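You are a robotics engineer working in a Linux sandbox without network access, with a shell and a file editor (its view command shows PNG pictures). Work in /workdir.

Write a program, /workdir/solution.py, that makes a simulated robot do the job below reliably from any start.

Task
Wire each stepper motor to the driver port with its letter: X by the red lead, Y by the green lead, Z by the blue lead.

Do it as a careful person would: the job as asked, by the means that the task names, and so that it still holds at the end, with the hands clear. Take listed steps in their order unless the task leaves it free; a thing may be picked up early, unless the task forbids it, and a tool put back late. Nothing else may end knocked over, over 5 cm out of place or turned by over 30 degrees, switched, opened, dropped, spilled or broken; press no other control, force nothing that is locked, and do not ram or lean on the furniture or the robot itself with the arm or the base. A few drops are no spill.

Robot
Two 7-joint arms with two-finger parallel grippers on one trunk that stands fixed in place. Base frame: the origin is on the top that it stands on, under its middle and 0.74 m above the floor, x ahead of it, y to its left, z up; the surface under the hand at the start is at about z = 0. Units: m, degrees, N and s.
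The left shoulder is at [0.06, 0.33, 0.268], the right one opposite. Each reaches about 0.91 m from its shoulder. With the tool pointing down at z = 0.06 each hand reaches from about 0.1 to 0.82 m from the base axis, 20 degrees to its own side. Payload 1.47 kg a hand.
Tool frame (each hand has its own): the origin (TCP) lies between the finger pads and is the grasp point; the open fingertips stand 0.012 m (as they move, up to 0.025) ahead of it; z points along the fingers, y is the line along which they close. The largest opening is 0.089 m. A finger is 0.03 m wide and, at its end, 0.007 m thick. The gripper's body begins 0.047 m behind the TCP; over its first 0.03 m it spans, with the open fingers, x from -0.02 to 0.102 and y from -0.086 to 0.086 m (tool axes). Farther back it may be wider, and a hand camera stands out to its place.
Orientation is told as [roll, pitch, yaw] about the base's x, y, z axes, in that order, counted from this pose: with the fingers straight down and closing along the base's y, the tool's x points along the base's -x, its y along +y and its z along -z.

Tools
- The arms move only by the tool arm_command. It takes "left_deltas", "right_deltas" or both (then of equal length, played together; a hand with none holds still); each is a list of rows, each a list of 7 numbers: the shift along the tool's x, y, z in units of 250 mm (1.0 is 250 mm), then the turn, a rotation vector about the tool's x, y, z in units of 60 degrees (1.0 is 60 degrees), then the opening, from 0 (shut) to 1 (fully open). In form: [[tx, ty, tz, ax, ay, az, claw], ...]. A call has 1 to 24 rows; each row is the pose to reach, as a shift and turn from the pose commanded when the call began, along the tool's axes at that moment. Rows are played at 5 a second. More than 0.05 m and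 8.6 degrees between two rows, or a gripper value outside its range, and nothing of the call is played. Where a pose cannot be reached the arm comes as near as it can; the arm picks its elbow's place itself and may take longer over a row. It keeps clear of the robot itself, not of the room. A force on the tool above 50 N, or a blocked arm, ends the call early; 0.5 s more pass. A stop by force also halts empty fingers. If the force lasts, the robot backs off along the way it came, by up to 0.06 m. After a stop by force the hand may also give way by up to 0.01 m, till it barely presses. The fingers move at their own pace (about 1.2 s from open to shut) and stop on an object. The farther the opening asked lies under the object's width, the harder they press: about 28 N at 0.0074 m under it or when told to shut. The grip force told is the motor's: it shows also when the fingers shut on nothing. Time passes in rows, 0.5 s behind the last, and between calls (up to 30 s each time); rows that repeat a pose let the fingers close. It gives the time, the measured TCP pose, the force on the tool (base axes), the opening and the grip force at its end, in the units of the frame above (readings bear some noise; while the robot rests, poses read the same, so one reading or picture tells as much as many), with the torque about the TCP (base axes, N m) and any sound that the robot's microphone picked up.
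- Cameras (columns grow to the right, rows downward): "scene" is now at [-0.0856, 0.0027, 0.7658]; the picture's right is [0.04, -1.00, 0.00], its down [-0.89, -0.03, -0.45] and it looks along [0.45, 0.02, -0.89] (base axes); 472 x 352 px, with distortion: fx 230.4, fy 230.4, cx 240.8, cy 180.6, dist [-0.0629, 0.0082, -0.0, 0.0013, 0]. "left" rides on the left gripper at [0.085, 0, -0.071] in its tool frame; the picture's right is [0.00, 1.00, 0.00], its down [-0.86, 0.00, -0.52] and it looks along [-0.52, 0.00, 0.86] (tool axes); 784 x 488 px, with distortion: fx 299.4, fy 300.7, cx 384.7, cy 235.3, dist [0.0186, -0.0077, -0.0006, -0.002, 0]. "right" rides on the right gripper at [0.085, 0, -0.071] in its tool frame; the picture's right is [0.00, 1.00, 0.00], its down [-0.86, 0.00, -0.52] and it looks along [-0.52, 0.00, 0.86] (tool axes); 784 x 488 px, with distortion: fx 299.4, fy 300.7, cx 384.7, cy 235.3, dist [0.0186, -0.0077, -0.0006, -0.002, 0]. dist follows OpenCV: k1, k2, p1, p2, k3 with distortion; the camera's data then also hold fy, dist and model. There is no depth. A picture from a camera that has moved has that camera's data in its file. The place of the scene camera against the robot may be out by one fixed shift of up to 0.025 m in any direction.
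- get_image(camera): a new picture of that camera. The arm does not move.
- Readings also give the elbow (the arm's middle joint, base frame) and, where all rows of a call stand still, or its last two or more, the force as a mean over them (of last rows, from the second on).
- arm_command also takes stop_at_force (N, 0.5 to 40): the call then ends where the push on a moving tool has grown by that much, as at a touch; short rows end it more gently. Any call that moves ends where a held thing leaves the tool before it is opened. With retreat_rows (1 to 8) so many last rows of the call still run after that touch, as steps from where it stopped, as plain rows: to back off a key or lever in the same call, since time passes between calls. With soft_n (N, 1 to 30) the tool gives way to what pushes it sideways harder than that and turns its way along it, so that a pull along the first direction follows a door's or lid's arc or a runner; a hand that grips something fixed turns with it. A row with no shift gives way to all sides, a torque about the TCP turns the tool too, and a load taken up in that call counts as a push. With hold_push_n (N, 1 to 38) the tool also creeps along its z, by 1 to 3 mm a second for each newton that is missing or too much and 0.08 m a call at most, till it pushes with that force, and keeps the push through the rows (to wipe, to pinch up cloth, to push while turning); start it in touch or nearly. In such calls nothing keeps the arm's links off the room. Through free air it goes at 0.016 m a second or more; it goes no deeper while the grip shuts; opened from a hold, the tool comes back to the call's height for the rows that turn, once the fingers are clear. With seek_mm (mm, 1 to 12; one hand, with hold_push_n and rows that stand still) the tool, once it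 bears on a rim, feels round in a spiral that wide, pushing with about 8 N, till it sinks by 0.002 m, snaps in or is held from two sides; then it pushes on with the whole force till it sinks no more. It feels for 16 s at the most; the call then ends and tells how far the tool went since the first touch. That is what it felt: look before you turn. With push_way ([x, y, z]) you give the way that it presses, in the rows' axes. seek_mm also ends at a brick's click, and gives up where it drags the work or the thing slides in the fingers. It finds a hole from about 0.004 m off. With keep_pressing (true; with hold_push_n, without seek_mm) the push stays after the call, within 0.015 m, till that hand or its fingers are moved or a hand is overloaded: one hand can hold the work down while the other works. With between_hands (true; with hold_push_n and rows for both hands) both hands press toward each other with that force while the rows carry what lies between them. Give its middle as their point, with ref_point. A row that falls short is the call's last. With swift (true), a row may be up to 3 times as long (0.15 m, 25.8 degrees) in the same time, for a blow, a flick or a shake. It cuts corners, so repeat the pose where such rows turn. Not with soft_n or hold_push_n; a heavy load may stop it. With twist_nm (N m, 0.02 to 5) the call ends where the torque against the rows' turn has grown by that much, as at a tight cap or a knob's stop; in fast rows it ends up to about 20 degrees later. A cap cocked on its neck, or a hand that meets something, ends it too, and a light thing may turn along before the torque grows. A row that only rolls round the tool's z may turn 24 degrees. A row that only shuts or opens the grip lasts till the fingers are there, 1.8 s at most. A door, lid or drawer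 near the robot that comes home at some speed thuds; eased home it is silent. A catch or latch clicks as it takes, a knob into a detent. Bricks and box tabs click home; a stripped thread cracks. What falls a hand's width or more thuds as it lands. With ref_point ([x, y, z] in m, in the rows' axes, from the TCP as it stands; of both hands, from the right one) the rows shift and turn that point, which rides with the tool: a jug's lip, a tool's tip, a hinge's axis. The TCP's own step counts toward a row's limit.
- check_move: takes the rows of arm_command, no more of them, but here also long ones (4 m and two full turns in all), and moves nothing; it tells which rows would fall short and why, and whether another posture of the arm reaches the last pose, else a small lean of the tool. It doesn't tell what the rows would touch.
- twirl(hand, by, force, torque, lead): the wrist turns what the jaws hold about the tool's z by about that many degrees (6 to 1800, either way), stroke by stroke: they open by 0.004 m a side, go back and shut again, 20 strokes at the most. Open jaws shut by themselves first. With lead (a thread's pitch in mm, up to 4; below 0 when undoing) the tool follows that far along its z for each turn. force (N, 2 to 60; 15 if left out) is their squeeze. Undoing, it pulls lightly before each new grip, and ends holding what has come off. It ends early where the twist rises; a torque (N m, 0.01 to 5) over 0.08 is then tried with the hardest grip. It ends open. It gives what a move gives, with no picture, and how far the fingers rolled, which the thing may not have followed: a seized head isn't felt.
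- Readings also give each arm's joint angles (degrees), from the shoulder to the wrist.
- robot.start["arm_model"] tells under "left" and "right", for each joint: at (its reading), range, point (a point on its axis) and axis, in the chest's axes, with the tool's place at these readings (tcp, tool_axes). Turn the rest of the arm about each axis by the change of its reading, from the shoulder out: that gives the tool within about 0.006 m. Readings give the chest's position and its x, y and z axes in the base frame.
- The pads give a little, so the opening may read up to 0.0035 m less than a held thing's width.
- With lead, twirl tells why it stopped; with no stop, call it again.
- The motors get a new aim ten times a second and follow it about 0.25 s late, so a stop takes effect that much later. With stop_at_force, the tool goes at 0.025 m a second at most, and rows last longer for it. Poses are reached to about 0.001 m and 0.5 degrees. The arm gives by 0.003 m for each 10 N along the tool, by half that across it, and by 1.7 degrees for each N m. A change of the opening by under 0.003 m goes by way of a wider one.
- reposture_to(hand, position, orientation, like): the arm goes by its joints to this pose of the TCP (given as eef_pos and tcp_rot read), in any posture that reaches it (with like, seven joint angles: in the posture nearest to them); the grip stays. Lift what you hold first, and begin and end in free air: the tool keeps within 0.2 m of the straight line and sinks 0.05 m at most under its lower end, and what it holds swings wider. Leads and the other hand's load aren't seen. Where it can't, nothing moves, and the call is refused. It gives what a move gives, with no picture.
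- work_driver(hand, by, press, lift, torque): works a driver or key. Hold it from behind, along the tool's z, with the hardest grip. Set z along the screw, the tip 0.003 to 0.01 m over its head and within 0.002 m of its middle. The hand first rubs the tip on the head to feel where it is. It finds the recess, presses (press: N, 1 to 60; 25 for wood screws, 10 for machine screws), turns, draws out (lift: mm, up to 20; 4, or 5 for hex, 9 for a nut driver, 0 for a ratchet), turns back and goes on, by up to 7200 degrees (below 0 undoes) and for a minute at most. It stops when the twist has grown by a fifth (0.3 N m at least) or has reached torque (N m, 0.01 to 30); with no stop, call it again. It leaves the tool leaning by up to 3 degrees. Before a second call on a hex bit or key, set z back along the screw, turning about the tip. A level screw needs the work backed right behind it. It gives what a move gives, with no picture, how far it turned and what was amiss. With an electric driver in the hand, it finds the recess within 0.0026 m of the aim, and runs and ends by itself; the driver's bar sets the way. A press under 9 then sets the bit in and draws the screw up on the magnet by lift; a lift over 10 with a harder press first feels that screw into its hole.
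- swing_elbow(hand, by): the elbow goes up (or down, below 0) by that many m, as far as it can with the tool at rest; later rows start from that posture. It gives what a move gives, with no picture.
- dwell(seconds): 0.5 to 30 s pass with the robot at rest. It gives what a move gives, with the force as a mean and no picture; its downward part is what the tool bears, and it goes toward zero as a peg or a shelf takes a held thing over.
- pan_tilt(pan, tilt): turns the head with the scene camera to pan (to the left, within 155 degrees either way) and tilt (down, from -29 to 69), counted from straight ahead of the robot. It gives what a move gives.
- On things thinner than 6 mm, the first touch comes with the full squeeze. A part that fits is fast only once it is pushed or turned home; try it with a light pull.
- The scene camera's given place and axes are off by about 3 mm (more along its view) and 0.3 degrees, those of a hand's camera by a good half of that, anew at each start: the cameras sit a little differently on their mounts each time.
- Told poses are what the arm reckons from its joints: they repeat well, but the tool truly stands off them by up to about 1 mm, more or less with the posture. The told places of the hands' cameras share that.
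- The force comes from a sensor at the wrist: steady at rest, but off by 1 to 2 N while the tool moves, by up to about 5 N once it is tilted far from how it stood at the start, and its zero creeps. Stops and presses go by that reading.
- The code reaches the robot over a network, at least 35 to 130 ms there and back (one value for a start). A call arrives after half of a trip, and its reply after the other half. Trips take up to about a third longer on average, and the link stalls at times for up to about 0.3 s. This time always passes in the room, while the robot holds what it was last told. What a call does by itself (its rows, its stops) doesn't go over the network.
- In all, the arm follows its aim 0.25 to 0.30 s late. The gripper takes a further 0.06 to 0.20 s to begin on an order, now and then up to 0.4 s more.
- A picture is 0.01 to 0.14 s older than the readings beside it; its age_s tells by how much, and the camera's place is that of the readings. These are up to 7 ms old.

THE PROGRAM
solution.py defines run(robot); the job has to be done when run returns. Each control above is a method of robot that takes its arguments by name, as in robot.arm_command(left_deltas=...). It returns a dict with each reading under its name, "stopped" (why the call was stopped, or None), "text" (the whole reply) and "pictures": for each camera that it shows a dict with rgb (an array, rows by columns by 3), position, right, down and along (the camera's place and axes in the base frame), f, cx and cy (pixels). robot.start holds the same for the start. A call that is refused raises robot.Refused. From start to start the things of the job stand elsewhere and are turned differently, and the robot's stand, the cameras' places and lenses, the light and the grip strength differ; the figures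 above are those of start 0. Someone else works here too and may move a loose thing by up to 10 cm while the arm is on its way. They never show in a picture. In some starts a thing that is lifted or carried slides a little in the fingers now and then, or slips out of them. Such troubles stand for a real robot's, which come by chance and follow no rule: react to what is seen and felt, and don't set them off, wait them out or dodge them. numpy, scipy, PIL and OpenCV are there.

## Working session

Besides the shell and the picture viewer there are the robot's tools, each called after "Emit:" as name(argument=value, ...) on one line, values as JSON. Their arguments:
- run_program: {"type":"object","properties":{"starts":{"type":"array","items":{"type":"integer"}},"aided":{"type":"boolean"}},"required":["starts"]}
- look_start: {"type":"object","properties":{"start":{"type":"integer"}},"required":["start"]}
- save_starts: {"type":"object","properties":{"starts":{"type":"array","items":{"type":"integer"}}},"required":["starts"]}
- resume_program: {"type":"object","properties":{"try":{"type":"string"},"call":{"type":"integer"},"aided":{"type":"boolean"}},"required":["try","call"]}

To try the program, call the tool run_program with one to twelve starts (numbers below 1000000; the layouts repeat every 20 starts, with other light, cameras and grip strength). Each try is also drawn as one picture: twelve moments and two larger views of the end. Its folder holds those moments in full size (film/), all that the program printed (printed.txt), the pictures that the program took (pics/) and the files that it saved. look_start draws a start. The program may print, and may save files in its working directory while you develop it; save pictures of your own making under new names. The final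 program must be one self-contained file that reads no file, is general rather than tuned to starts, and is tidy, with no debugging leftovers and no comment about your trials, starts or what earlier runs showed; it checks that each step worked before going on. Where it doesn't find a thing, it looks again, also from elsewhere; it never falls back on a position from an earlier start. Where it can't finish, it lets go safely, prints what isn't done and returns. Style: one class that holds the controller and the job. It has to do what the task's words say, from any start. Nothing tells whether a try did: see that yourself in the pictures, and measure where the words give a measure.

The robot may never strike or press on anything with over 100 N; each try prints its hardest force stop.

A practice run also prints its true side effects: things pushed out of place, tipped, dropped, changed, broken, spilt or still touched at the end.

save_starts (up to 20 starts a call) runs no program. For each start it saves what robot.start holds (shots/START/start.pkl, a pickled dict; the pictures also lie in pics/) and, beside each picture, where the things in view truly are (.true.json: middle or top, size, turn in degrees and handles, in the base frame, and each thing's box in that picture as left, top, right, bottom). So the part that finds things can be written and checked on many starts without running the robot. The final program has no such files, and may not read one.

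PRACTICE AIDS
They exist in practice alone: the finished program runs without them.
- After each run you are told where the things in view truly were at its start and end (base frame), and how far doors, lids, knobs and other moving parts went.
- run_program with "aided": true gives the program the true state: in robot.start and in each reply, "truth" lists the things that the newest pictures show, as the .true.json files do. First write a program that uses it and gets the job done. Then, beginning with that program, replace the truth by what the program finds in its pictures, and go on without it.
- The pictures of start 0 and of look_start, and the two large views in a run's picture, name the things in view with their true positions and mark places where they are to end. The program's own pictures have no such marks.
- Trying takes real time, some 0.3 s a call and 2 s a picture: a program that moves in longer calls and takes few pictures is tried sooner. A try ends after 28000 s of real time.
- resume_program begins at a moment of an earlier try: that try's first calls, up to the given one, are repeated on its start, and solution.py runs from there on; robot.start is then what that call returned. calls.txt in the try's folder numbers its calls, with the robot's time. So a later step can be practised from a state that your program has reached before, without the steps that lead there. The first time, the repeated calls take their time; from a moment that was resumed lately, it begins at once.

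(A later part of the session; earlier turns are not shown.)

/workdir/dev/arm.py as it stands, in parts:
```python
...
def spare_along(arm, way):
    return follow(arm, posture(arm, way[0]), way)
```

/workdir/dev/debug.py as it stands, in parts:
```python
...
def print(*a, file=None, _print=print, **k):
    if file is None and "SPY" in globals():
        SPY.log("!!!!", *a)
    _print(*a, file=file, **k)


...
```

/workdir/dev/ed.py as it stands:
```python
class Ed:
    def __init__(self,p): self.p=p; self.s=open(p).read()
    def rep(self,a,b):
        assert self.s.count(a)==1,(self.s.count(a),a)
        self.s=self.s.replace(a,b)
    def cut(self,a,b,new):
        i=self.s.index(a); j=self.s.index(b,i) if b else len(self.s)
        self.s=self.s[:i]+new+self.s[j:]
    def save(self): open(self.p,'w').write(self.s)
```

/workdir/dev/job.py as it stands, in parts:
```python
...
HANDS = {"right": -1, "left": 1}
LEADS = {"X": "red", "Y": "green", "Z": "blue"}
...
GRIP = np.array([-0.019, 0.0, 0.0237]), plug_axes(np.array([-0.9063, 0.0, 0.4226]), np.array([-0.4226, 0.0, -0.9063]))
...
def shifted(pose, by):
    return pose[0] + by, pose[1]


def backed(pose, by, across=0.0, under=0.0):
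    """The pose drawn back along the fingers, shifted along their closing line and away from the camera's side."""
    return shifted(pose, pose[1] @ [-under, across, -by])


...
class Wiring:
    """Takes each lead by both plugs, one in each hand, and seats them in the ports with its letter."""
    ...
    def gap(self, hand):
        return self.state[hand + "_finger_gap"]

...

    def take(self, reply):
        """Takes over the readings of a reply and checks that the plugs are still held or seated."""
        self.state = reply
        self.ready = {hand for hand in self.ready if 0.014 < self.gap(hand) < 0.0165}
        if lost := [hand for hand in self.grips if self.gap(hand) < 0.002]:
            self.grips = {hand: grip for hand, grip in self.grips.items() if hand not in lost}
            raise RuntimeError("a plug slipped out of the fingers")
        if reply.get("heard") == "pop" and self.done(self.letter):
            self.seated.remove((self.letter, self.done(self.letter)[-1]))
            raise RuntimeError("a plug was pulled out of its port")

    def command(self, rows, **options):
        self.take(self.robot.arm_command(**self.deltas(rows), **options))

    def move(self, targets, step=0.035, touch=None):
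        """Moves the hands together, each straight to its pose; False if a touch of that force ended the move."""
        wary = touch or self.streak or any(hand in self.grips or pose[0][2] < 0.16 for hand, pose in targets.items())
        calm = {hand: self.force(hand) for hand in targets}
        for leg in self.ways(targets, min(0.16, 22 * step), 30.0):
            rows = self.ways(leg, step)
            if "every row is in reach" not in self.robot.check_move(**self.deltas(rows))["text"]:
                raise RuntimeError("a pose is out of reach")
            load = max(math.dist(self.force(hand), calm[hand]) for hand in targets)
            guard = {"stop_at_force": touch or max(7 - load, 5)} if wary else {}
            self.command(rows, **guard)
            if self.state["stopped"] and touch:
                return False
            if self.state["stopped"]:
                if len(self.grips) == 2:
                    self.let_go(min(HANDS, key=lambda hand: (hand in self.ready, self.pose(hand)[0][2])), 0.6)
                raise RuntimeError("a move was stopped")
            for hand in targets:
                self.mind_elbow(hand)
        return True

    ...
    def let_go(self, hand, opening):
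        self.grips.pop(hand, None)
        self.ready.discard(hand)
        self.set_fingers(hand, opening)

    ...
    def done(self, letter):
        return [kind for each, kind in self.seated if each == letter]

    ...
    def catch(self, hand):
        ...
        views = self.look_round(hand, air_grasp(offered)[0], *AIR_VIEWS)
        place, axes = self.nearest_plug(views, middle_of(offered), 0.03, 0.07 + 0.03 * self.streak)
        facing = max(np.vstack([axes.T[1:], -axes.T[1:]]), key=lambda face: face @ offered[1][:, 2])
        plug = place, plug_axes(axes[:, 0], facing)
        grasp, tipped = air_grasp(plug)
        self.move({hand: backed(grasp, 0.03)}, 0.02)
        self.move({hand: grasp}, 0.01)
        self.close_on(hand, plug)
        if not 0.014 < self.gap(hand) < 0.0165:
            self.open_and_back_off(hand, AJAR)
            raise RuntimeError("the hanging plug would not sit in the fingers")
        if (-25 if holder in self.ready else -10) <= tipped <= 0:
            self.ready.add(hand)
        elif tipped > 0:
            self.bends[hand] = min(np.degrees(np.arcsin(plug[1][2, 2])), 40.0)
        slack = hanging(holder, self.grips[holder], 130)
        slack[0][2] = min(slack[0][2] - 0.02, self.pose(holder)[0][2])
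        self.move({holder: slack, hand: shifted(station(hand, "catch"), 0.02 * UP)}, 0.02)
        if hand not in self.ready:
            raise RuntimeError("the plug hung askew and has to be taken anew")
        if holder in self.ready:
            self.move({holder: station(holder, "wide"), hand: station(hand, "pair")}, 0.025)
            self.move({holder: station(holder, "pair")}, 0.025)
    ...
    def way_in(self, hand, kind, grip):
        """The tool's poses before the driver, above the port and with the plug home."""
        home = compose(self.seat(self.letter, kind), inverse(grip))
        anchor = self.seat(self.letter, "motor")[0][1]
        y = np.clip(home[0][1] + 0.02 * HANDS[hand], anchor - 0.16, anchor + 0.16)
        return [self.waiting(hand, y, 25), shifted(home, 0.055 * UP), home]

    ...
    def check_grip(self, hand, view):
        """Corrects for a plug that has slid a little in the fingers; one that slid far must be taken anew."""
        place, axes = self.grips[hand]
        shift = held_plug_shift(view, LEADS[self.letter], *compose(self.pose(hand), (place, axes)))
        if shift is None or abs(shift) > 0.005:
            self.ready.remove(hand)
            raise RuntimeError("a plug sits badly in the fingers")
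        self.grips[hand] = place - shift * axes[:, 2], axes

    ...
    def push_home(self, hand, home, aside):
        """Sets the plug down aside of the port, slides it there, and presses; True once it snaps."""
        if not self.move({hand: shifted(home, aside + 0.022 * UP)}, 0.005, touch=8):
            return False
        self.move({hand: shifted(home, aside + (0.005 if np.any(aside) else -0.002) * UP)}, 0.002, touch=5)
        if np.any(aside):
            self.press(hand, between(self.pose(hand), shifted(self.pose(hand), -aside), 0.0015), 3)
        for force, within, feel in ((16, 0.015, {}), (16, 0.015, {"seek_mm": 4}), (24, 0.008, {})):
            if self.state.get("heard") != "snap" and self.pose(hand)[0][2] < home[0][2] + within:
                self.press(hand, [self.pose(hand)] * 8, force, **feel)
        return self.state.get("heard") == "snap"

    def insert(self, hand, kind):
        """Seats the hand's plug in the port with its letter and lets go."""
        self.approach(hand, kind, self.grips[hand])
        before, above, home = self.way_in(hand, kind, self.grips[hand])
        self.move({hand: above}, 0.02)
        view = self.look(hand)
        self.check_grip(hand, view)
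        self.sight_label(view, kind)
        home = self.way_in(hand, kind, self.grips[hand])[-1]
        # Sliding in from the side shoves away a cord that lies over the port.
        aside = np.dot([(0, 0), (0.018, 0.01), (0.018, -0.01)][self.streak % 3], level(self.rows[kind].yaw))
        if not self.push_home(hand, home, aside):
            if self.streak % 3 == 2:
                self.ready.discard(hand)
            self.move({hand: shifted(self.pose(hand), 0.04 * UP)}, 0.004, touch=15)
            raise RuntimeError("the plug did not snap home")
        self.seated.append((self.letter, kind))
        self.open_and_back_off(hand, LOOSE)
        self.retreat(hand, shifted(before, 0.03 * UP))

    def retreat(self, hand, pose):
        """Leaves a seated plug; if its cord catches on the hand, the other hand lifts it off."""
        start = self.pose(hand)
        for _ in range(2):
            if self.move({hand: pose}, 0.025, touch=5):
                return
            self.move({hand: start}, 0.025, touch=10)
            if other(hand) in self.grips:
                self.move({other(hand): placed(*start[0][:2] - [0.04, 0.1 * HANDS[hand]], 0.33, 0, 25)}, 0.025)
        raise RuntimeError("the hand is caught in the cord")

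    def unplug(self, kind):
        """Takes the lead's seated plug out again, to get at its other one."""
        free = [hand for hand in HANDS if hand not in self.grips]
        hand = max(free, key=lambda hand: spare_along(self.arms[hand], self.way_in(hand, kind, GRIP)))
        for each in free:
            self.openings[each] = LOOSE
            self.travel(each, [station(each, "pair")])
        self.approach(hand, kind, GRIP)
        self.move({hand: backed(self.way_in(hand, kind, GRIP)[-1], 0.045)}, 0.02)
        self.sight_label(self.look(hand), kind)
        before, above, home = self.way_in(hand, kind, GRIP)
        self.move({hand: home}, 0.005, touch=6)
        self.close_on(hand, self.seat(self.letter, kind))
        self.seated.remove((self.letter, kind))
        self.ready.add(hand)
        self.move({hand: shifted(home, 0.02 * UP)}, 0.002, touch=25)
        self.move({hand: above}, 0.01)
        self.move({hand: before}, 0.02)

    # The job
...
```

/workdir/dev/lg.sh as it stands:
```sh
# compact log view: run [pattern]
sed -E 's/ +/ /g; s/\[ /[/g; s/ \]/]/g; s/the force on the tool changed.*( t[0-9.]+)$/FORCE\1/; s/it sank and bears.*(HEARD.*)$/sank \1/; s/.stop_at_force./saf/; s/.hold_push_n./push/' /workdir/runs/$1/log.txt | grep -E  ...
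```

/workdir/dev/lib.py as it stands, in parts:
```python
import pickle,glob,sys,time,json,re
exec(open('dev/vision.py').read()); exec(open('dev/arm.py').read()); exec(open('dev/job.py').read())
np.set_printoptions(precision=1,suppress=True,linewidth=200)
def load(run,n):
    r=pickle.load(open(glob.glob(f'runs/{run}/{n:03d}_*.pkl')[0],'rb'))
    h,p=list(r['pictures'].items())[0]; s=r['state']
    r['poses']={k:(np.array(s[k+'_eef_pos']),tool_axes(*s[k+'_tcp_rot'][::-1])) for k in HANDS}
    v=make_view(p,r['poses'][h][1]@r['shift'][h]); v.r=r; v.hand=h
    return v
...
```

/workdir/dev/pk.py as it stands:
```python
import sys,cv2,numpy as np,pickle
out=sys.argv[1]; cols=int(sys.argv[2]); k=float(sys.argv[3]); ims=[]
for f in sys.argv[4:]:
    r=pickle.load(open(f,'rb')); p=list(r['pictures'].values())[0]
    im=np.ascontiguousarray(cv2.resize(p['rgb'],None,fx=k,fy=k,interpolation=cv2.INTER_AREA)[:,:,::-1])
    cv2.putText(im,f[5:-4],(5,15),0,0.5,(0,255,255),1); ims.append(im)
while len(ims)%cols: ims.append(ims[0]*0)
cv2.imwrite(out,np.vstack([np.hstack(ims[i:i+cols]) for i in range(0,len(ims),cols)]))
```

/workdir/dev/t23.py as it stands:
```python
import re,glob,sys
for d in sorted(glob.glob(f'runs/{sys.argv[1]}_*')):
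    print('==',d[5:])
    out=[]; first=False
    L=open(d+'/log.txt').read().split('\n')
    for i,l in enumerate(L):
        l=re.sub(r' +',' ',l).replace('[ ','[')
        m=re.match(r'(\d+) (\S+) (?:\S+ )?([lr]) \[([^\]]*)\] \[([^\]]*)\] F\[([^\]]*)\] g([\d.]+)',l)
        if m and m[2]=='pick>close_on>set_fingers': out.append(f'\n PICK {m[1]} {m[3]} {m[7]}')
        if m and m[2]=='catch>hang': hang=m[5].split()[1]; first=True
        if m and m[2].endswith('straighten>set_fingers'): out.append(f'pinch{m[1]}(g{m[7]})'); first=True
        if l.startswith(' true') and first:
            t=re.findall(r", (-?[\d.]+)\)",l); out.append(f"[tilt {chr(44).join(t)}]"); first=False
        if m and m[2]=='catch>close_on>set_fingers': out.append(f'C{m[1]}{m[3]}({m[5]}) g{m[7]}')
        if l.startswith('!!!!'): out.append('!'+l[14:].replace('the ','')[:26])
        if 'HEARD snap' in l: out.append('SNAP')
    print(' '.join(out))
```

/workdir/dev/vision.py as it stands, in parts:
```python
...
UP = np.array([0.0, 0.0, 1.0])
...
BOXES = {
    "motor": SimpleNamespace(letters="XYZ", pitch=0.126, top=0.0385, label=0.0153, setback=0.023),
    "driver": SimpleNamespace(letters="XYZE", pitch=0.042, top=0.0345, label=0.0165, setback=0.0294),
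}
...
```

```bash
cd /workdir; for r in 204 210; do echo == $r; sh dev/lg.sh 030_start$r "STEP|find_row [A-Z]{3} " 70 | sed 's/seated.*//' | tr '\n' '|' | sed 's/find_row YZX//g'; echo; done
```

```text
== 204
STEP 0 None grips ready |  [206. 99.5 38.5] yaw -5.5 s0.90|  [207. 96.9 38.5] yaw -5.2 s0.96|STEP 44 Z grips left ready |STEP 101 Z grips left right ready right |STEP 128 Z grips right ready right |STEP 190 Z grips right left ready right left |  [206.8 98.7 38.5] yaw -5.5 s0.95| find_row ZXY [218.6 223. 38.5] yaw -5.1 s0.78|STEP 212 Z grips left ready left | find_row XYZ [195.2 -25.3 38.5] yaw -5.6 s0.79|  [206.8 98.4 38.5] yaw -5.1 s0.98|STEP 234 Z grips ready |  [206.2 99.7 38.5] yaw -5.5 s0.90|  [207.2 96.5 38.5] yaw -5.1 s0.96|STEP 275 Y grips right ready |STEP 333 Y grips right left ready left |STEP 360 Y grips left ready left |STEP 408 Y grips left right ready right left |  [206.9 99.7 38.5] yaw -5.5 s0.94|  [206.8 98.5 38.5] yaw -5.1 s0.86|STEP 429 Y grips left ready left | find_row XYZ [195.2 -25.1 38.5] yaw -5.6 s0.77|  [206.5 98.4 38.5] yaw -5.1 s0.96|STEP 447 Y grips ready |  [206.3 99.7 38.5] yaw -5.4 s0.90|  [206.9 96.6 38.5] yaw -5.1 s0.85|STEP 489 X grips right ready |STEP 539 X grips right left ready left |STEP 566 X grips left ready left |STEP 614 X grips left right ready right left | find_row XYZ [195.4 -26.4 38.5] yaw -5.5 s0.77|  [207.1 98.2 38.5] yaw -5.1 s0.97|STEP 635 X grips right ready right | find_row ZXY [218.1 223.2 38.5] yaw -5.1 s0.78|STEP 652 X grips ready |  [224.6 98.2 38.5] yaw 0.6 s0.90|  [225.2 95.6 38.5] yaw 0.9 s0.80|
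== 210
STEP 0 None grips ready |  [212.6 103. 38.5] yaw -1.5 s0.95|  [210.9 104.3 38.5] yaw -1.4 s0.96|STEP 42 Z grips left ready |STEP 95 Z grips left right ready right |STEP 122 Z grips right ready right |STEP 171 Z grips right left ready left right |  [211.9 103.4 38.5] yaw -1.6 s0.97|STEP 193 Z grips left ready left | find_row YXZ [209.4 -21.1 38.5] yaw -1.6 s0.76|  [211.2 104.6 38.5] yaw -1.5 s0.97|STEP 213 Z grips ready |  [212.8 103. 38.5] yaw -1.5 s0.94|  [211. 104.3 38.5] yaw -1.4 s0.96|STEP 256 Y grips right ready |STEP 313 Y grips right left ready left |STEP 341 Y grips left ready left |STEP 389 Y grips left right ready left right |  [212.4 103.9 38.5] yaw -1.6 s0.97|  [210.9 104.8 38.5] yaw -1.5 s0.97|STEP 408 Y grips left ready left | find_row XZY [311.3 140.8 38.5] yaw 5.3 s0.68|  [210.9 104.7 38.5] yaw -1.5 s0.90|STEP 425 Y grips ready |  [212.8 103.5 38.5] yaw -1.5 s0.94|  [211. 104.4 38.5] yaw -1.5 s0.92|STEP 466 X grips right ready |STEP 523 X grips right left ready left |STEP 551 X grips left ready left |STEP 605 X grips left right ready left right |  [212.4 103.6 38.5] yaw -1.5 s0.96|  [210.9 104.3 38.5] yaw -1.4 s0.83|STEP 627 X grips right ready right |  [211.7 103.5 38.5] yaw -1.6 s0.85| find_row ZXY [213.9 229.7 38.5] yaw -1.5 s0.75|STEP 648 X grips ready |  [223. 102.5 38.5] yaw 2.1 s0.94|  [221.4 103.5 38.5] yaw 2.3 s0.87|
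```

```bash
cd /workdir; sh dev/lg.sh 030_start204 "." 190 | awk '/^STEP 635/{p=1} p' | sed -E 's/j\[[^]]*\] s-?[0-9]+//g'; sh dev/lg.sh 030_start210 "." 190 | awk '/^STEP 627/{p=1} p' | sed -E 's/j\[[^]]*\] s-?[0-9]+//g' | grep -v "^ "; ls runs/030_start204/*.pkl | tail -6; python3 dev/pk.py view/a.png 2 0.9 $(ls runs/030_start204/*.pkl | tail -5) $(ls runs/030_start210/*.pkl | tail -5 | sed -n '1p;3p;4p')
```

```text
STEP 635 X grips right ready right seated ('Z', 'motor') ('Z', 'driver') ('Y', 'motor') ('Y', 'driver') ('X', 'motor')
637 insert>approach r [367. 65.2 149.5] [0 50 -25] F[-0.4 -0.2 1.] g14.9  | l [367.2 315.8 150.4] [0 50 40] F[0.4 -1.5 0.5] g25.9 
638 insert>approach PIC 61 right
639 insert>approach PIC 62 left
 find_row None
 find_row ZXY [218.1 223.2 38.5] yaw -5.1 s0.78
 find_row XYZE [312.9 64.6 34.5] yaw -0.0 s0.92
 find_row XYZE [312.6 67.4 34.5] yaw 0.4 s0.97
 held_plug_shift 0.5
641 insert r [298.1 5.6 119.1] [0 65 0] F[-1.3 0. 0.8] g14.9  {saf: 7.0} t886.9
642 insert PIC 63 right
 held_plug_shift 0.6
 find_label [-0.1 -3.3 0.] s0.87 X0.88 Y0.73 Z0.67 E0.68
644 insert>push_home r [297.1 0.9 84.7] [1 65 1] F[-1.3 -0.2 0.7] g14.9  {saf: 8} t889.2
646 insert>push_home r [297.5 2.2 68.2] [0 64 0] F[-1.2 0.8 -0.3] g14.9  {saf: 5} stopped in row 11 (right hand): FORCE t892.1
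647 insert>push_home>press r [297.8 2.1 62.2] [0 65 1] F[-2.2 -2.1 15.7] g14.9  {push: 16} HEARD snap t894.3
648 insert>open_and_back_off>let_go>set_fingers r [297.7 2.1 62.3] [0 65 1] F[-1. 0.1 0.8] g25.7  t896.2
650 insert>open_and_back_off r [342.4 1.9 77.2] [0 65 1] F[-2.1 -0.4 1.2] g25.7  {saf: 7.0} t898.9
652 insert>retreat r [366. 64.9 178.8] [-1 50 -26] F[-4.1 -2.9 -0.9] g25.9  {saf: 5} t904.5
STEP 652 X grips ready seated ('Z', 'motor') ('Z', 'driver') ('Y', 'motor') ('Y', 'driver') ('X', 'motor') ('X', 'driver')
654 survey>travel r [423.6 -17. 255.7] [1 43 -17] F[-0.8 0. 0.8] g25.9  t906.0
656 survey>travel r [481.3 -99.6 330.6] [0 37 -10] F[-0.4 0.1 0.4] g25.9  t907.6
658 survey>travel l [423.3 257.9 240.5] [-1 43 24] F[-0.1 -1. 0.6] g25.9  t909.1
660 survey>travel l [480.1 200.8 329.1] [0 37 10] F[-0.1 -0.6 0.8] g25.9  t910.6
661 survey PIC 64 right
662 survey PIC 65 left
 find_row YZX [224.6 98.2 38.5] yaw 0.6 s0.90
 find_row YZX [225.2 95.6 38.5] yaw 0.9 s0.80
 find_row XYZE [312.4 64.6 34.5] yaw 0.1 s0.91
 find_row XYZE [312.9 64.1 34.5] yaw 0.4 s0.90
 stands Z motor [1.0, 1.0]
 stands Z driver [1.0, 1.0]
 stands Y motor [1.0, 1.0]
 stands Y driver [1.0, 1.0]
 stands X motor [1.0, 1.0]
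 stands X driver [1.0, 0.02]
!!!! All three motors are wired.
cpu 35.059284289000004
STEP 627 X grips right ready right seated ('Z', 'motor') ('Z', 'driver') ('Y', 'motor') ('Y', 'driver') ('X', 'motor')
629 insert>approach r [368.9 68.8 149.5] [0 50 -25] F[0. 0. -0.5] g14.8  | l [367.9 319.7 150.4] [0 50 40] F[-4.1 3.4 0.4] g26.0  
630 insert>approach PIC 61 right
631 insert>approach PIC 62 left
633 insert r [336.8 47.3 135.1] [-2 58 -11] F[-0.1 -0.2 -0.3] g14.8  {saf: 7.0} t903.9
635 insert r [303.4 25. 119.1] [0 64 5] F[0.4 -0.3 -0.3] g14.8  {saf: 6.7} t906.3
636 insert PIC 63 right
638 insert>push_home r [305.6 22.5 85.7] [0 64 5] F[0.2 -0.2 -0.1] g14.8  {saf: 8} t909.4
640 insert>push_home r [305.2 22. 67.6] [1 65 6] F[-0.1 0.2 -1.6] g14.8  {saf: 5} stopped in row 11 (right hand): FORCE t912.4
641 insert>push_home>press r [305.6 22.4 62.3] [1 65 6] F[-0.3 -5. 16.7] g14.8  {push: 16} HEARD snap t914.6
642 insert>open_and_back_off>let_go>set_fingers r [305.6 22.4 62.3] [1 65 6] F[0.1 -0.3 -0.2] g25.7  t916.4
644 insert>open_and_back_off r [349.4 25.8 76.5] [1 65 6] F[-1. -0.6 0.2] g25.7  {saf: 7.0} t919.2
646 insert>retreat r [357.4 46.9 127.6] [-2 58 -11] F[-3.7 -2.7 -0.9] g25.7  {saf: 5} t922.2
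648 insert>retreat r [369.4 69.5 179.2] [-1 50 -26] F[-2.9 -2.3 -2.2] g26.0  {saf: 5} t925.3
STEP 648 X grips ready seated ('Z', 'motor') ('Z', 'driver') ('Y', 'motor') ('Y', 'driver') ('X', 'motor') ('X', 'driver')
650 survey>travel r [424.8 -15. 255.8] [1 43 -17] F[-0.1 -0.2 -0.4] g26.0  t926.8
652 survey>travel r [481.1 -99.9 330.] [0 37 -10] F[-0.2 0.2 0.2] g26.0  t928.4
654 survey>travel l [424.6 260.3 240.9] [-1 43 24] F[-3. 3. 0.3] g26.0  t929.9
656 survey>travel l [480.2 200. 329.8] [0 37 10] F[-3. 2.7 -0.1] g26.0  t931.5
657 survey PIC 64 right
658 survey PIC 65 left
!!!! All three motors are wired.
cpu 40.769614309999994
runs/030_start204/060_insert_l.pkl
runs/030_start204/061_insert_r.pkl
runs/030_start204/062_insert_l.pkl
runs/030_start204/063_insert_r.pkl
runs/030_start204/064_survey_r.pkl
runs/030_start204/065_survey_l.pkl
```

View /workdir/view/a.png

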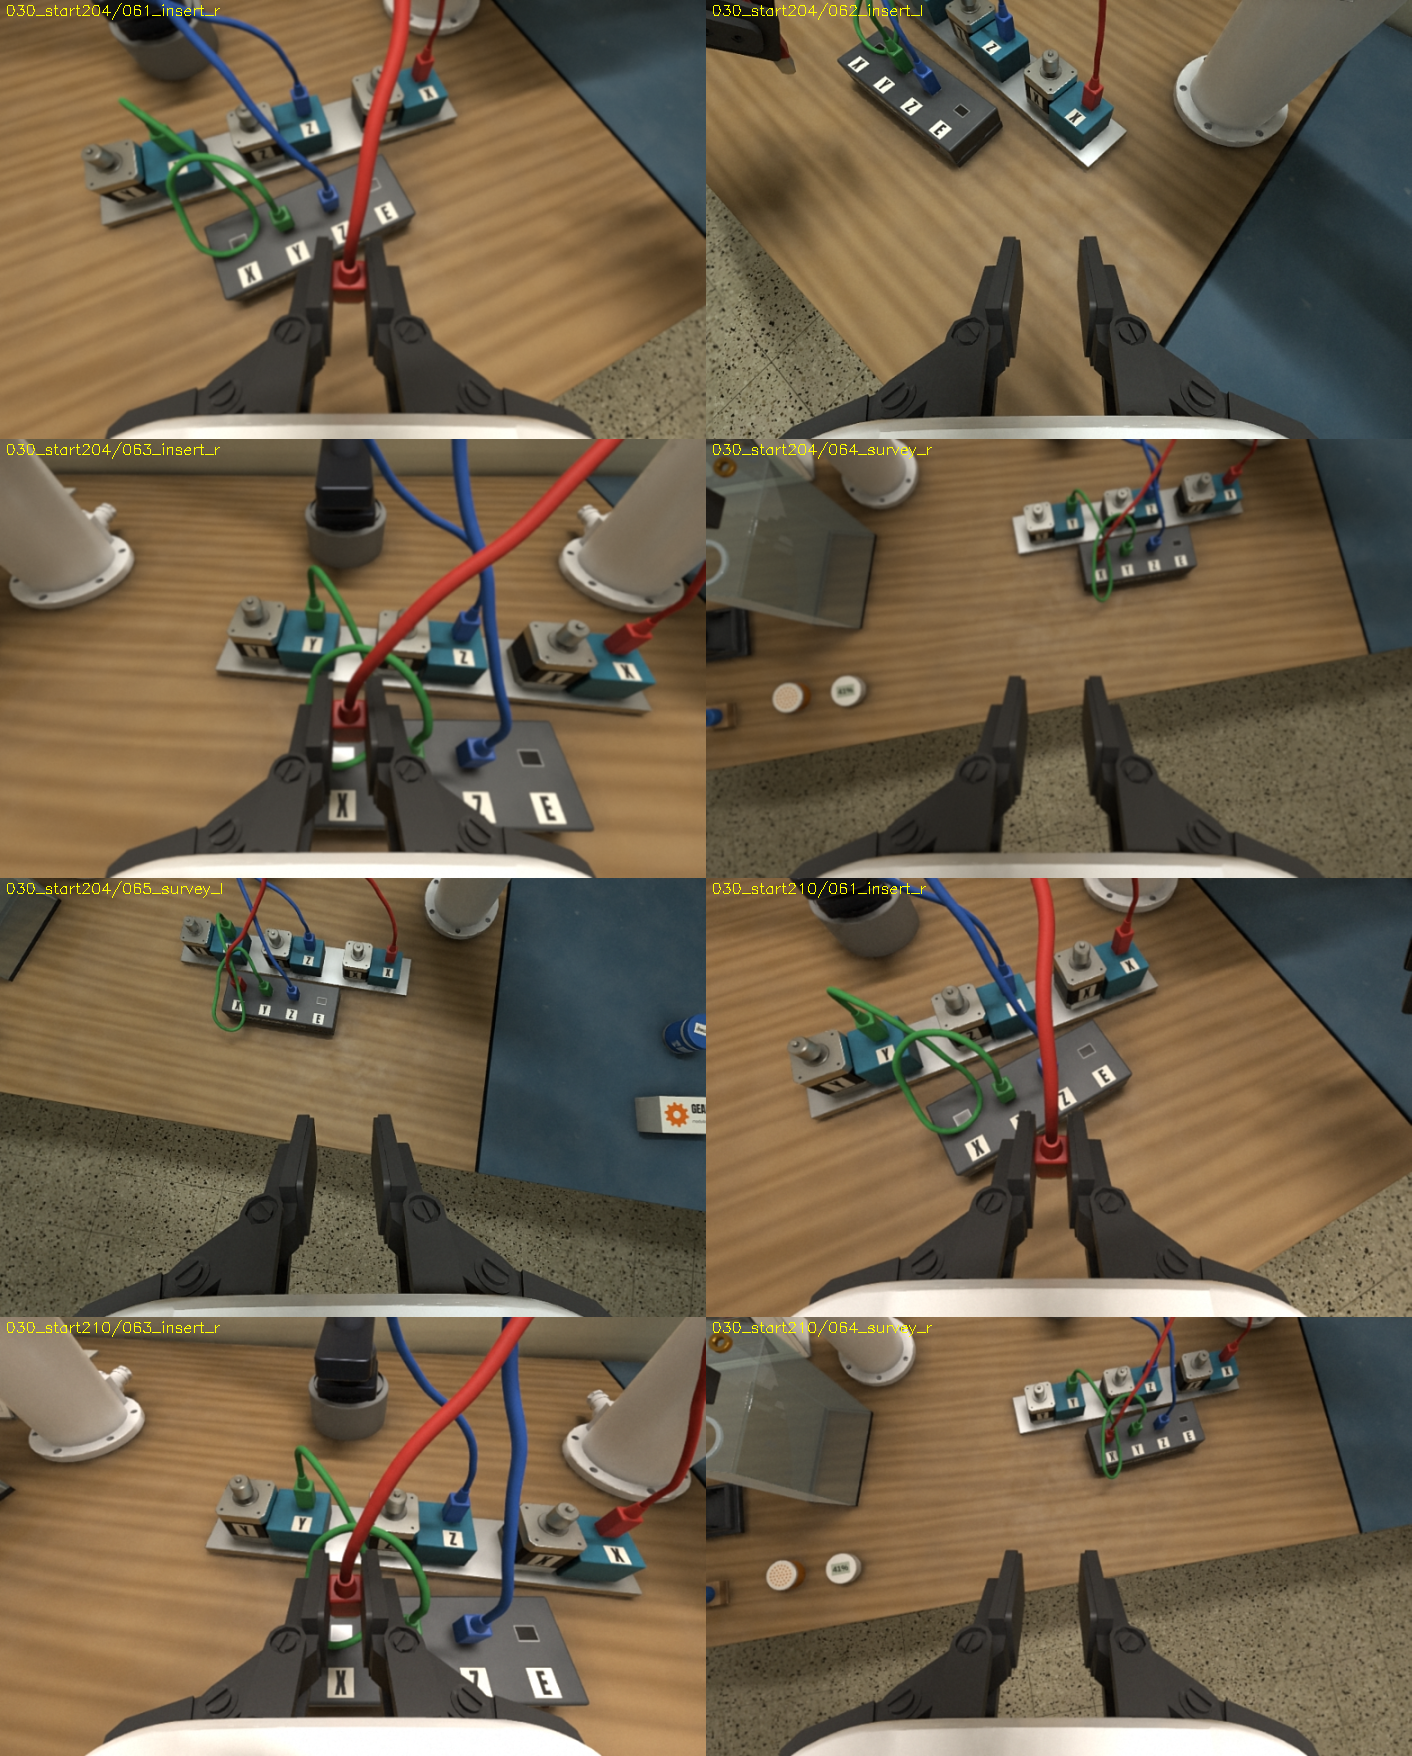

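```bash
cd /workdir; sh dev/lg.sh 030_start205 "STEP|!!!!|insert|held_plug|find_label" 170 | sed -E 's/j\[[^]]*\] s-?[0-9]+//g; s/seated.*//' | grep -v -E "mind_elbow|PIC" | awk '/did not snap/{c++} {a[NR]=$0} /did not snap/{if(!s)s=NR; e=NR} END{for(i=s-12;i<=e+22;i++)print a[i]}'; echo; sh dev/lg.sh 030_start211 "." 170 | sed -E 's/j\[[^]]*\] s-?[0-9]+//g' | grep -B9 -A3 "sits badly"; python3 dev/t23.py 030 2>/dev/null | cut -c1-400 | head -30
```

```text
 held_plug_shift -0.3
 held_plug_shift 3.3
358 insert r [296.3 70.8 136.4] [-1 57 -13] F[-1.9 -0.6 0.] g14.7  {saf: 7.0} t536.4
360 insert r [212. 81.3 123.] [-1 65 0] F[-2.6 -0.1 0.3] g14.7  {saf: 6.139767473295738} t540.7
 held_plug_shift -1.6
 find_label [0.7 0.4 0.] s0.93 X0.66 Y0.69 Z0.90
364 insert>push_home r [209.7 81.5 88.8] [0 65 1] F[-2.2 0. 0.3] g14.7  {saf: 8} t544.0
366 insert>push_home r [210.9 82.2 78.4] [0 65 2] F[-2.8 0. 1.6] g14.7  {saf: 5} stopped in row 9 (right hand): FORCE t546.4
367 insert>push_home>press r [209.8 82.8 77.4] [1 65 2] F[-3.2 -2.5 15.4] g14.7  {push: 16} t548.6
368 insert>push_home>press r [205.6 81.7 71.2] [0 66 2] F[-2. 0.2 0.9] g14.7  {push: 16, 'seek_mm': 4} stopped in row 8 (right hand): it sank 
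369 insert>push_home>press r [206.1 82.2 69.2] [0 66 2] F[-1.2 -7.6 22.7] g14.7  {push: 24} t556.7
371 insert r [205.3 81.8 100.6] [0 65 2] F[-2.2 -0.2 -0.2] g14.7  {saf: 15} t559.4
!!!! Setback: the plug did not snap home.
STEP 373 Z grips right left ready left right 
375 insert>approach r [320.4 72.2 172.4] [-1 58 -13] F[-2.1 -0.6 0.] g14.7  | l [381.1 311.3 150.5] [0 50 40] F[-1.2 0.7 1.1] g14.7 j[-80 44 7
377 insert>approach r [382.1 61.2 150.6] [0 50 -25] F[-1.5 -0.9 0.] g14.7  | l [381.9 311.4 150.3] [0 50 40] F[-1.1 0.9 1.] g14.7 j[-81 44 78
 held_plug_shift -0.4
 held_plug_shift 0.8
381 insert r [296.7 71.2 136.7] [-1 57 -13] F[-1.8 -0.7 -0.1] g14.7  {saf: 7.0} t576.2
383 insert r [210.9 81.8 122.1] [0 65 1] F[-2.5 -0.4 0.3] g14.7  {saf: 6.625834261322606} t580.4
 held_plug_shift -1.0
 find_label [0.8 0.1 0.] s0.92 X0.66 Y0.71 Z0.90
386 insert>push_home r [227.6 91.5 90.3] [0 65 1] F[-2.7 -0.1 0.2] g14.7  {saf: 8} t583.6
388 insert>push_home r [228.2 91.5 78.4] [0 65 1] F[-2.5 -0.3 0.9] g14.7  {saf: 5} stopped in row 9 (right hand): FORCE t586.0
389 insert>push_home>press r [209.2 81.6 78.3] [0 65 1] F[-2.8 -0.3 0.1] g14.7  {push: 3} t589.4
390 insert>push_home>press r [209. 82.6 77.5] [0 65 2] F[-3.8 -3.8 17.8] g14.7  {push: 16} t591.7
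391 insert>push_home>press r [205.1 81.4 71.7] [2 64 2] F[-2.4 0.1 1.1] g14.7  {push: 16, 'seek_mm': 4} stopped in row 8 (right hand): it sank
392 insert>push_home>press r [205.6 81.6 69.7] [1 65 3] F[-0.4 -7. 22.5] g14.7  {push: 24} t599.4
394 insert r [205.5 81.2 99.8] [2 64 2] F[-2.5 0. 0.3] g14.7  {saf: 15} t602.9
!!!! Setback: the plug did not snap home.
STEP 396 Z grips right left ready left right 
398 insert>approach r [382.5 61.4 150.4] [0 50 -25] F[-1.7 -1. -0.2] g14.7  | l [381.9 311.3 150.3] [0 50 40] F[-1. 1.1 1.] g14.7 j[-81 44 78
 held_plug_shift 0.1
 held_plug_shift -0.3
402 insert r [296.3 71.4 136.3] [-2 57 -14] F[-1.9 -0.7 0.] g14.7  {saf: 7.0} t619.0
404 insert r [209. 81. 123.1] [1 65 2] F[-2.5 0.1 0.2] g14.7  {saf: 6.587689437438234} t623.2
 held_plug_shift -0.7
 find_label [1.1 0.4 0.] s0.93 X0.65 Y0.69 Z0.90
407 insert>push_home r [227.3 72.3 89.5] [0 65 1] F[-2.8 -0.2 0.4] g14.7  {saf: 8} t625.7
409 insert>push_home r [228.4 72.4 79.] [0 65 1] F[-2.9 -0.2 1.1] g14.7  {saf: 5} stopped in row 8 (right hand): FORCE t627.9
410 insert>push_home>press r [209.1 81.7 78.] [0 65 1] F[-2.6 -0.1 0.8] g14.7  {push: 3} t631.4
411 insert>push_home>press r [207.5 81.9 67.4] [0 65 1] F[-5.9 -1.8 9.6] g14.7  {push: 16} t633.6
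412 insert>push_home>press r [207.8 81.6 67.] [0 65 1] F[-3. 0. 0.5] g14.7  {push: 16, 'seek_mm': 4} stopped in row 4 (right hand): sank HEARD
413 insert>open_and_back_off>let_go>set_fingers r [207.8 81.6 67.] [0 65 1] F[-2.7 -0.4 0.3] g26.0  t636.2
415 insert>open_and_back_off r [253.4 82.9 87.9] [0 65 1] F[-2.6 -0.3 0.4] g26.0  {saf: 7.0} t638.9
417 insert>retreat r [317.5 71.9 133.8] [-2 58 -13] F[-2.4 -0.5 0.] g26.0  {saf: 5} t642.8
419 insert>retreat r [381.8 61.3 180.5] [0 50 -25] F[-1.8 -0.9 0.] g26.0  {saf: 5} t646.7
STEP 419 Z grips left ready left 
421 insert>approach r [380.6 -45.7 165.4] [0 50 -32] F[-1.1 -1. 0.1] g26.0  | l [382.3 204.6 150.7] [0 50 33] F[-1.2 1.5 0.8] g14.7 j[-65 4
424 insert>approach r [381.7 -153.3 149.1] [0 50 -40] F[-1. -1.3 0.1] g26.0  | l [381.5 96.4 149.6] [0 50 25] F[-1.2 1.4 0.8] g14.7 j[-44 50
 held_plug_shift 0.5
428 insert l [346.7 86.3 134.1] [2 58 10] F[-1.2 1.5 0.7] g14.7  {saf: 7.0} t661.0

630 insert>approach r [381.2 -7.8 149.8] [-1 50 -41] F[1.5 2.1 0.] g14.8  | l [381.6 243.5 150.1] [0 50 25] F[0.8 -0.3 -0.1] g15.2 j[-65 48 
631 insert>approach PIC 58 right
632 insert>approach PIC 59 left
 find_row YZX [220.3 98.9 38.5] yaw -0.2 s0.97
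 find_row YXZ [335.8 26.6 38.5] yaw 6.0 s0.70
 find_row XYZE [326.6 82.4 34.5] yaw 6.1 s0.92
 find_row XYZE [328.4 85.2 34.5] yaw 6.0 s0.98
 held_plug_shift 0.3
 held_plug_shift -6.2
!!!! Setback: a plug sits badly in the fingers.
STEP 632 X grips left right ready left seated ('Z', 'motor') ('Z', 'driver') ('Y', 'motor') ('Y', 'driver')
634 let_hang r [386.8 -61.1 252.8] [-7 29 -60] F[0.3 2.1 -0.2] g14.8  | l [388. 218.3 253.2] [10 29 51] F[0.6 0.1 -0.4] g14.8 j[-89 29 106 
635 let_hang>mind_elbow swing_elbow r [387.3 -61.6 253.] [-7 29 -60] F[0.8 2. -0.3] g14.8  t864.2
== 030_start200

 PICK 41 l 15.1 C96r(113 76 57) g15.1 C165l(44 66 96) g14.7 SNAP SNAP 
 PICK 273 l 14.7 C327r(18 62 -27) g15.1 C391l(-15 58 27) g14.7 SNAP SNAP 
 PICK 496 r 15.1 C548l(-18 62 33) g14.7 C613r(19 60 -36) g14.7 SNAP SNAP ! motors are wired.
== 030_start201

 PICK 46 l 15.2 C99r(19 62 -33) g15.2 C165l(-16 58 27) g15.2 SNAP SNAP 
 PICK 274 l 15.2 C328r(-52 52 -115) g15.2 !a plug slipped out of fing C379r(-53 50 -110) g15.2 !a plug slipped out of fing C431r(-57 51 -105) g15.2 !a plug slipped out of fing C487r(-53 50 -114) g14.9 C559l(-16 59 18) g15.2 SNAP SNAP 
 PICK 657 r 14.9 C717l(-20 63 32) g14.9 !a plug slipped out of fing C783r(16 60 -28) g15.2 SNAP SNAP ! motors are wired.
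== 030_start202

 PICK 47 l 15.3 C99r(18 63 -26) g15.3 !a plug slipped out of fing C140r(19 64 -34) g15.3 C214l(-15 59 30) g15.0 SNAP SNAP 
 PICK 317 l 15.3 C376r(-18 64 -71) g15.0 C443l(18 60 63) g15.3 SNAP SNAP 
 PICK 542 l 15.0 C595r(-17 63 -72) g15.0 C663l(17 60 62) g15.3 SNAP SNAP ! motors are wired.
== 030_start203

 PICK 47 l 15.2 C99r(18 62 -26) g15.2 C163l(-15 58 28) g15.2 SNAP SNAP 
 PICK 258 r 15.2 C321l(-21 62 35) g14.9 C386r(19 59 -42) g15.2 !a plug slipped out of fing C451r(15 58 -26) g14.9 !a plug slipped out of fing C547l(-107 77 -27) g15.2 SNAP SNAP 
 PICK 647 r 14.9 C704l(48 55 105) g14.9 !a plug slipped out of fing C741l(50 55 106) g15.2 !a plug slipped out of fing C804r(19 59 -24) g14.9 !.py", line 1084, in run
== 030_start204

 PICK 38 l 15.1 C98r(-34 62 -83) g15.1 C170l(-50 50 29) g15.1 SNAP SNAP 
 PICK 269 r 15.1 C331l(19 63 64) g15.1 C393r(-18 60 -80) g15.1 SNAP SNAP 
 PICK 485 r 15.1 C536l(0 64 53) g15.1 C599r(30 56 -10) g15.1 SNAP SNAP ! motors are wired.
== 030_start205

 PICK 37 l 15.1 C98r(-48 56 -95) g15.1 C169l(-57 43 -14) g15.1 !a plug slipped out of fing C257l(-55 45 -15) g14.7 !a plug slipped out of fing C329l(-58 43 -20) g15.1 !plug did not snap home. !plug did not snap home. SNAP SNAP 
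 PICK 479 r 15.1 C529l(-36 57 1) g14.7 !a plug slipped out of fing C589r(-11 61 -72) g15.1 SNAP SNAP 
 PICK 706 r 15.1 C760l(17 63 56) g15.1 C820r(-21 63 -71) g14.7 SNAP SNAP ! motors are wired.
```

```bash
cd /workdir; cat runs/0[23]*/log.txt | grep -o "HEARD [^t]*\(thud\)\?[^ ]*" | sort | uniq -c | sort -rn | head; grep -h "press " runs/0[23]*/log.txt | grep -o " g[0-9.]*" | sort | uniq -c | sort -k2 | tr '\n' ' '; python3 - <<'E'
exec(open('dev/ed.py').read())
e=Ed('dev/job.py')
e.cut('    def take(self, reply):','    def command(self','''    def heard(self, sound):
        return sound in (self.state.get("heard") or "")

    def holds_flat(self, hand):
        """Whether the fingers are as far apart as a plug's body is wide."""
        return 0.014 < self.gap(hand) < 0.0165

    def take(self, reply):
        """Takes over the readings of a reply and checks that the plugs are still held or seated."""
        self.state = reply
        if self.heard("snap"):
            return
        slid = {hand for hand in self.ready if not self.holds_flat(hand)}
        lost = {hand for hand in self.grips if self.gap(hand) < 0.002}
        self.ready -= slid
        self.grips = {hand: grip for hand, grip in self.grips.items() if hand not in lost}
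        if self.heard("pop") and len(self.done(self.letter)) == 1:
            self.seated.remove((self.letter, *self.done(self.letter)))
            raise RuntimeError("a plug was pulled out of its port")
        if slid or lost:
            raise RuntimeError("a plug slipped out of the fingers" if lost else "a plug slid in the fingers")

''')
e.rep('''        wary = touch or self.streak or any(hand in self.grips or pose[0][2] < 0.16 for hand, pose in targets.items())
''','''        wary = touch or self.streak or any(hand in self.grips or min(pose[0][2], self.pose(hand)[0][2]) < 0.19
                                           for hand, pose in targets.items())
''')
e.rep('''        if not 0.014 < self.gap(hand) < 0.0165:
''','''        if not self.holds_flat(hand):
''')
e.rep('            self.ready.remove(hand)\n','            self.ready.discard(hand)\n')
e.rep('''            if self.state.get("heard") != "snap" and self.pose''','''            if not self.heard("snap") and self.pose''')
e.rep('''        return self.state.get("heard") == "snap"''','''        return self.heard("snap")''')
e.rep('''        self.ready.add(hand)
        self.move({hand: shifted(home, 0.02 * UP)}, 0.002, touch=25)
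''','''        self.move({hand: shifted(home, 0.02 * UP)}, 0.002, touch=25)
        if self.holds_flat(hand):
            self.ready.add(hand)
''')
e.rep('''        self.retreat(hand, shifted(before, 0.03 * UP))
''','''        self.retreat(hand, shifted(before, [0.04, 0.0, 0.03]))
''')
e.rep('''        """Leaves a seated plug; if its cord catches on the hand, the other hand lifts it off."""
''','''        """Leaves a seated plug along the fingers, so that loops slide off; the other hand lifts off a cord that catches."""
''')
e.rep('''            if self.move({hand: pose}, 0.025, touch=5):
''','''            if all(self.move({hand: each}, 0.025, touch=5) for each in (backed(start, 0.08), pose)):
''')
e.save()
E
cat > dev/t47.py <<'E'
exec(open('dev/lib.py').read())
import collections
worst=collections.defaultdict(lambda:99)
for d in sorted(glob.glob('runs/030_*')):
    steps=pickle.load(open(d+'/steps.dat','rb'))
    J=Wiring.__new__(Wiring); vars(J).update(pickle.loads(list(steps.values())[1]))
    for J.letter in LEADS:
        for kind in BOXES:
            for hand in HANDS:
                before,above,home=J.way_in(hand,kind,GRIP)
                s=spare_along(J.arms[hand],[before,above,home,backed(home,0.05),backed(home,0.13),shifted(before,[0.04,0,0.03])])
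                s0=spare_along(J.arms[hand],[before,above,home,backed(home,0.05),shifted(before,[0.0,0,0.03])])
                k=(J.letter,kind,hand); worst[k]=min(worst[k],s); worst[k+('old',)]=min(worst[k+('old',)],s0)
print({'-'.join(k):(round(v),round(worst[k+('old',)])) for k,v in list(worst.items()) if len(k)==3})
E
python3 dev/t47.py; grep -n "0.16\b" dev/job.py | cut -c1-140
```

```text
     12 HEARD thud
      2 HEARD snap t594.9
      2 HEARD snap t574.8
      2 HEARD snap t274.5
      2 HEARD snap t273.1
      2 HEARD snap t251.5
      1 HEARD thud,
      1 HEARD snap t997.5
      1 HEARD snap t973.5
      1 HEARD snap t967.2
     34  g14.7      95  g14.8      35  g14.9       4  g15.0      15  g15.1      24  g15.2       5  g15.3 {'X-motor-right': (0, 19), 'X-motor-left': (35, 36), 'X-driver-right': (0, 38), 'X-driver-left': (0, 42), 'Y-motor-right': (45, 45), 'Y-motor-left': (47, 47), 'Y-driver-right': (0, 28), 'Y-driver-left': (18, 41), 'Z-motor-right': (39, 49), 'Z-motor-left': (42, 43), 'Z-driver-right': (0, 12), 'Z-driver-left': (27, 39)}
191:        for leg in self.ways(targets, min(0.16, 22 * step), 30.0):
514:        y = np.clip(home[0][1] + 0.02 * HANDS[hand], anchor - 0.16, anchor + 0.16)
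```

```bash
cd /workdir && cat dev/t47.py && cat dev/build.sh && wc -l dev/*.py | tail -80
```

```text
exec(open('dev/lib.py').read())
import collections
worst=collections.defaultdict(lambda:99)
for d in sorted(glob.glob('runs/030_*')):
    steps=pickle.load(open(d+'/steps.dat','rb'))
    J=Wiring.__new__(Wiring); vars(J).update(pickle.loads(list(steps.values())[1]))
    for J.letter in LEADS:
        for kind in BOXES:
            for hand in HANDS:
                before,above,home=J.way_in(hand,kind,GRIP)
                s=spare_along(J.arms[hand],[before,above,home,backed(home,0.05),backed(home,0.13),shifted(before,[0.04,0,0.03])])
                s0=spare_along(J.arms[hand],[before,above,home,backed(home,0.05),shifted(before,[0.0,0,0.03])])
                k=(J.letter,kind,hand); worst[k]=min(worst[k],s); worst[k+('old',)]=min(worst[k+('old',)],s0)
print({'-'.join(k):(round(v),round(worst[k+('old',)])) for k,v in list(worst.items()) if len(k)==3})
cd /workdir
if [ "$1" = final ]; then cat dev/vision.py dev/arm.py dev/job.py > solution.py; else cat dev/vision.py dev/arm.py dev/job.py dev/debug.py > solution.py; fi
python3 -m py_compile solution.py
    80 dev/arm.py
    67 dev/arm_v1.py
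    70 dev/arm_v2.py
    31 dev/base.py
    20 dev/cam.py
    21 dev/data.py
   133 dev/debug.py
     9 dev/ed.py
   140 dev/exp1.py
   150 dev/exp2.py
   139 dev/exp3.py
    18 dev/exp4.py
  1099 dev/final_a.py
   682 dev/job.py
   428 dev/job_v1.py
   505 dev/job_v2.py
   517 dev/job_v3.py
   557 dev/job_v4.py
   594 dev/job_v5.py
   641 dev/job_v6.py
    24 dev/kin.py
    24 dev/lib.py
    12 dev/mont.py
     8 dev/pk.py
     5 dev/resume.py
     9 dev/sheet.py
    19 dev/t1.py
    19 dev/t10.py
    20 dev/t11.py
     7 dev/t12.py
     8 dev/t13.py
    13 dev/t14.py
     7 dev/t15.py
    26 dev/t16.py
    21 dev/t17.py
    23 dev/t18.py
    28 dev/t19.py
    19 dev/t2.py
    28 dev/t20.py
    17 dev/t21.py
    17 dev/t22.py
    17 dev/t23.py
     8 dev/t24.py
    23 dev/t25.py
    23 dev/t26.py
     8 dev/t27.py
     9 dev/t28.py
    14 dev/t29.py
     9 dev/t3.py
     6 dev/t30.py
    15 dev/t31.py
     5 dev/t32.py
     9 dev/t33.py
    11 dev/t34.py
    26 dev/t35.py
    37 dev/t36.py
    14 dev/t37.py
    10 dev/t38.py
    23 dev/t39.py
    20 dev/t4.py
    12 dev/t40.py
    27 dev/t41.py
    24 dev/t42.py
    11 dev/t43.py
    12 dev/t44.py
     6 dev/t45.py
    12 dev/t46.py
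    14 dev/t47.py
    23 dev/t5.py
    28 dev/t6.py
    27 dev/t7.py
    17 dev/t8.py
    25 dev/t9.py
   350 dev/vision.py
  7130 total
```

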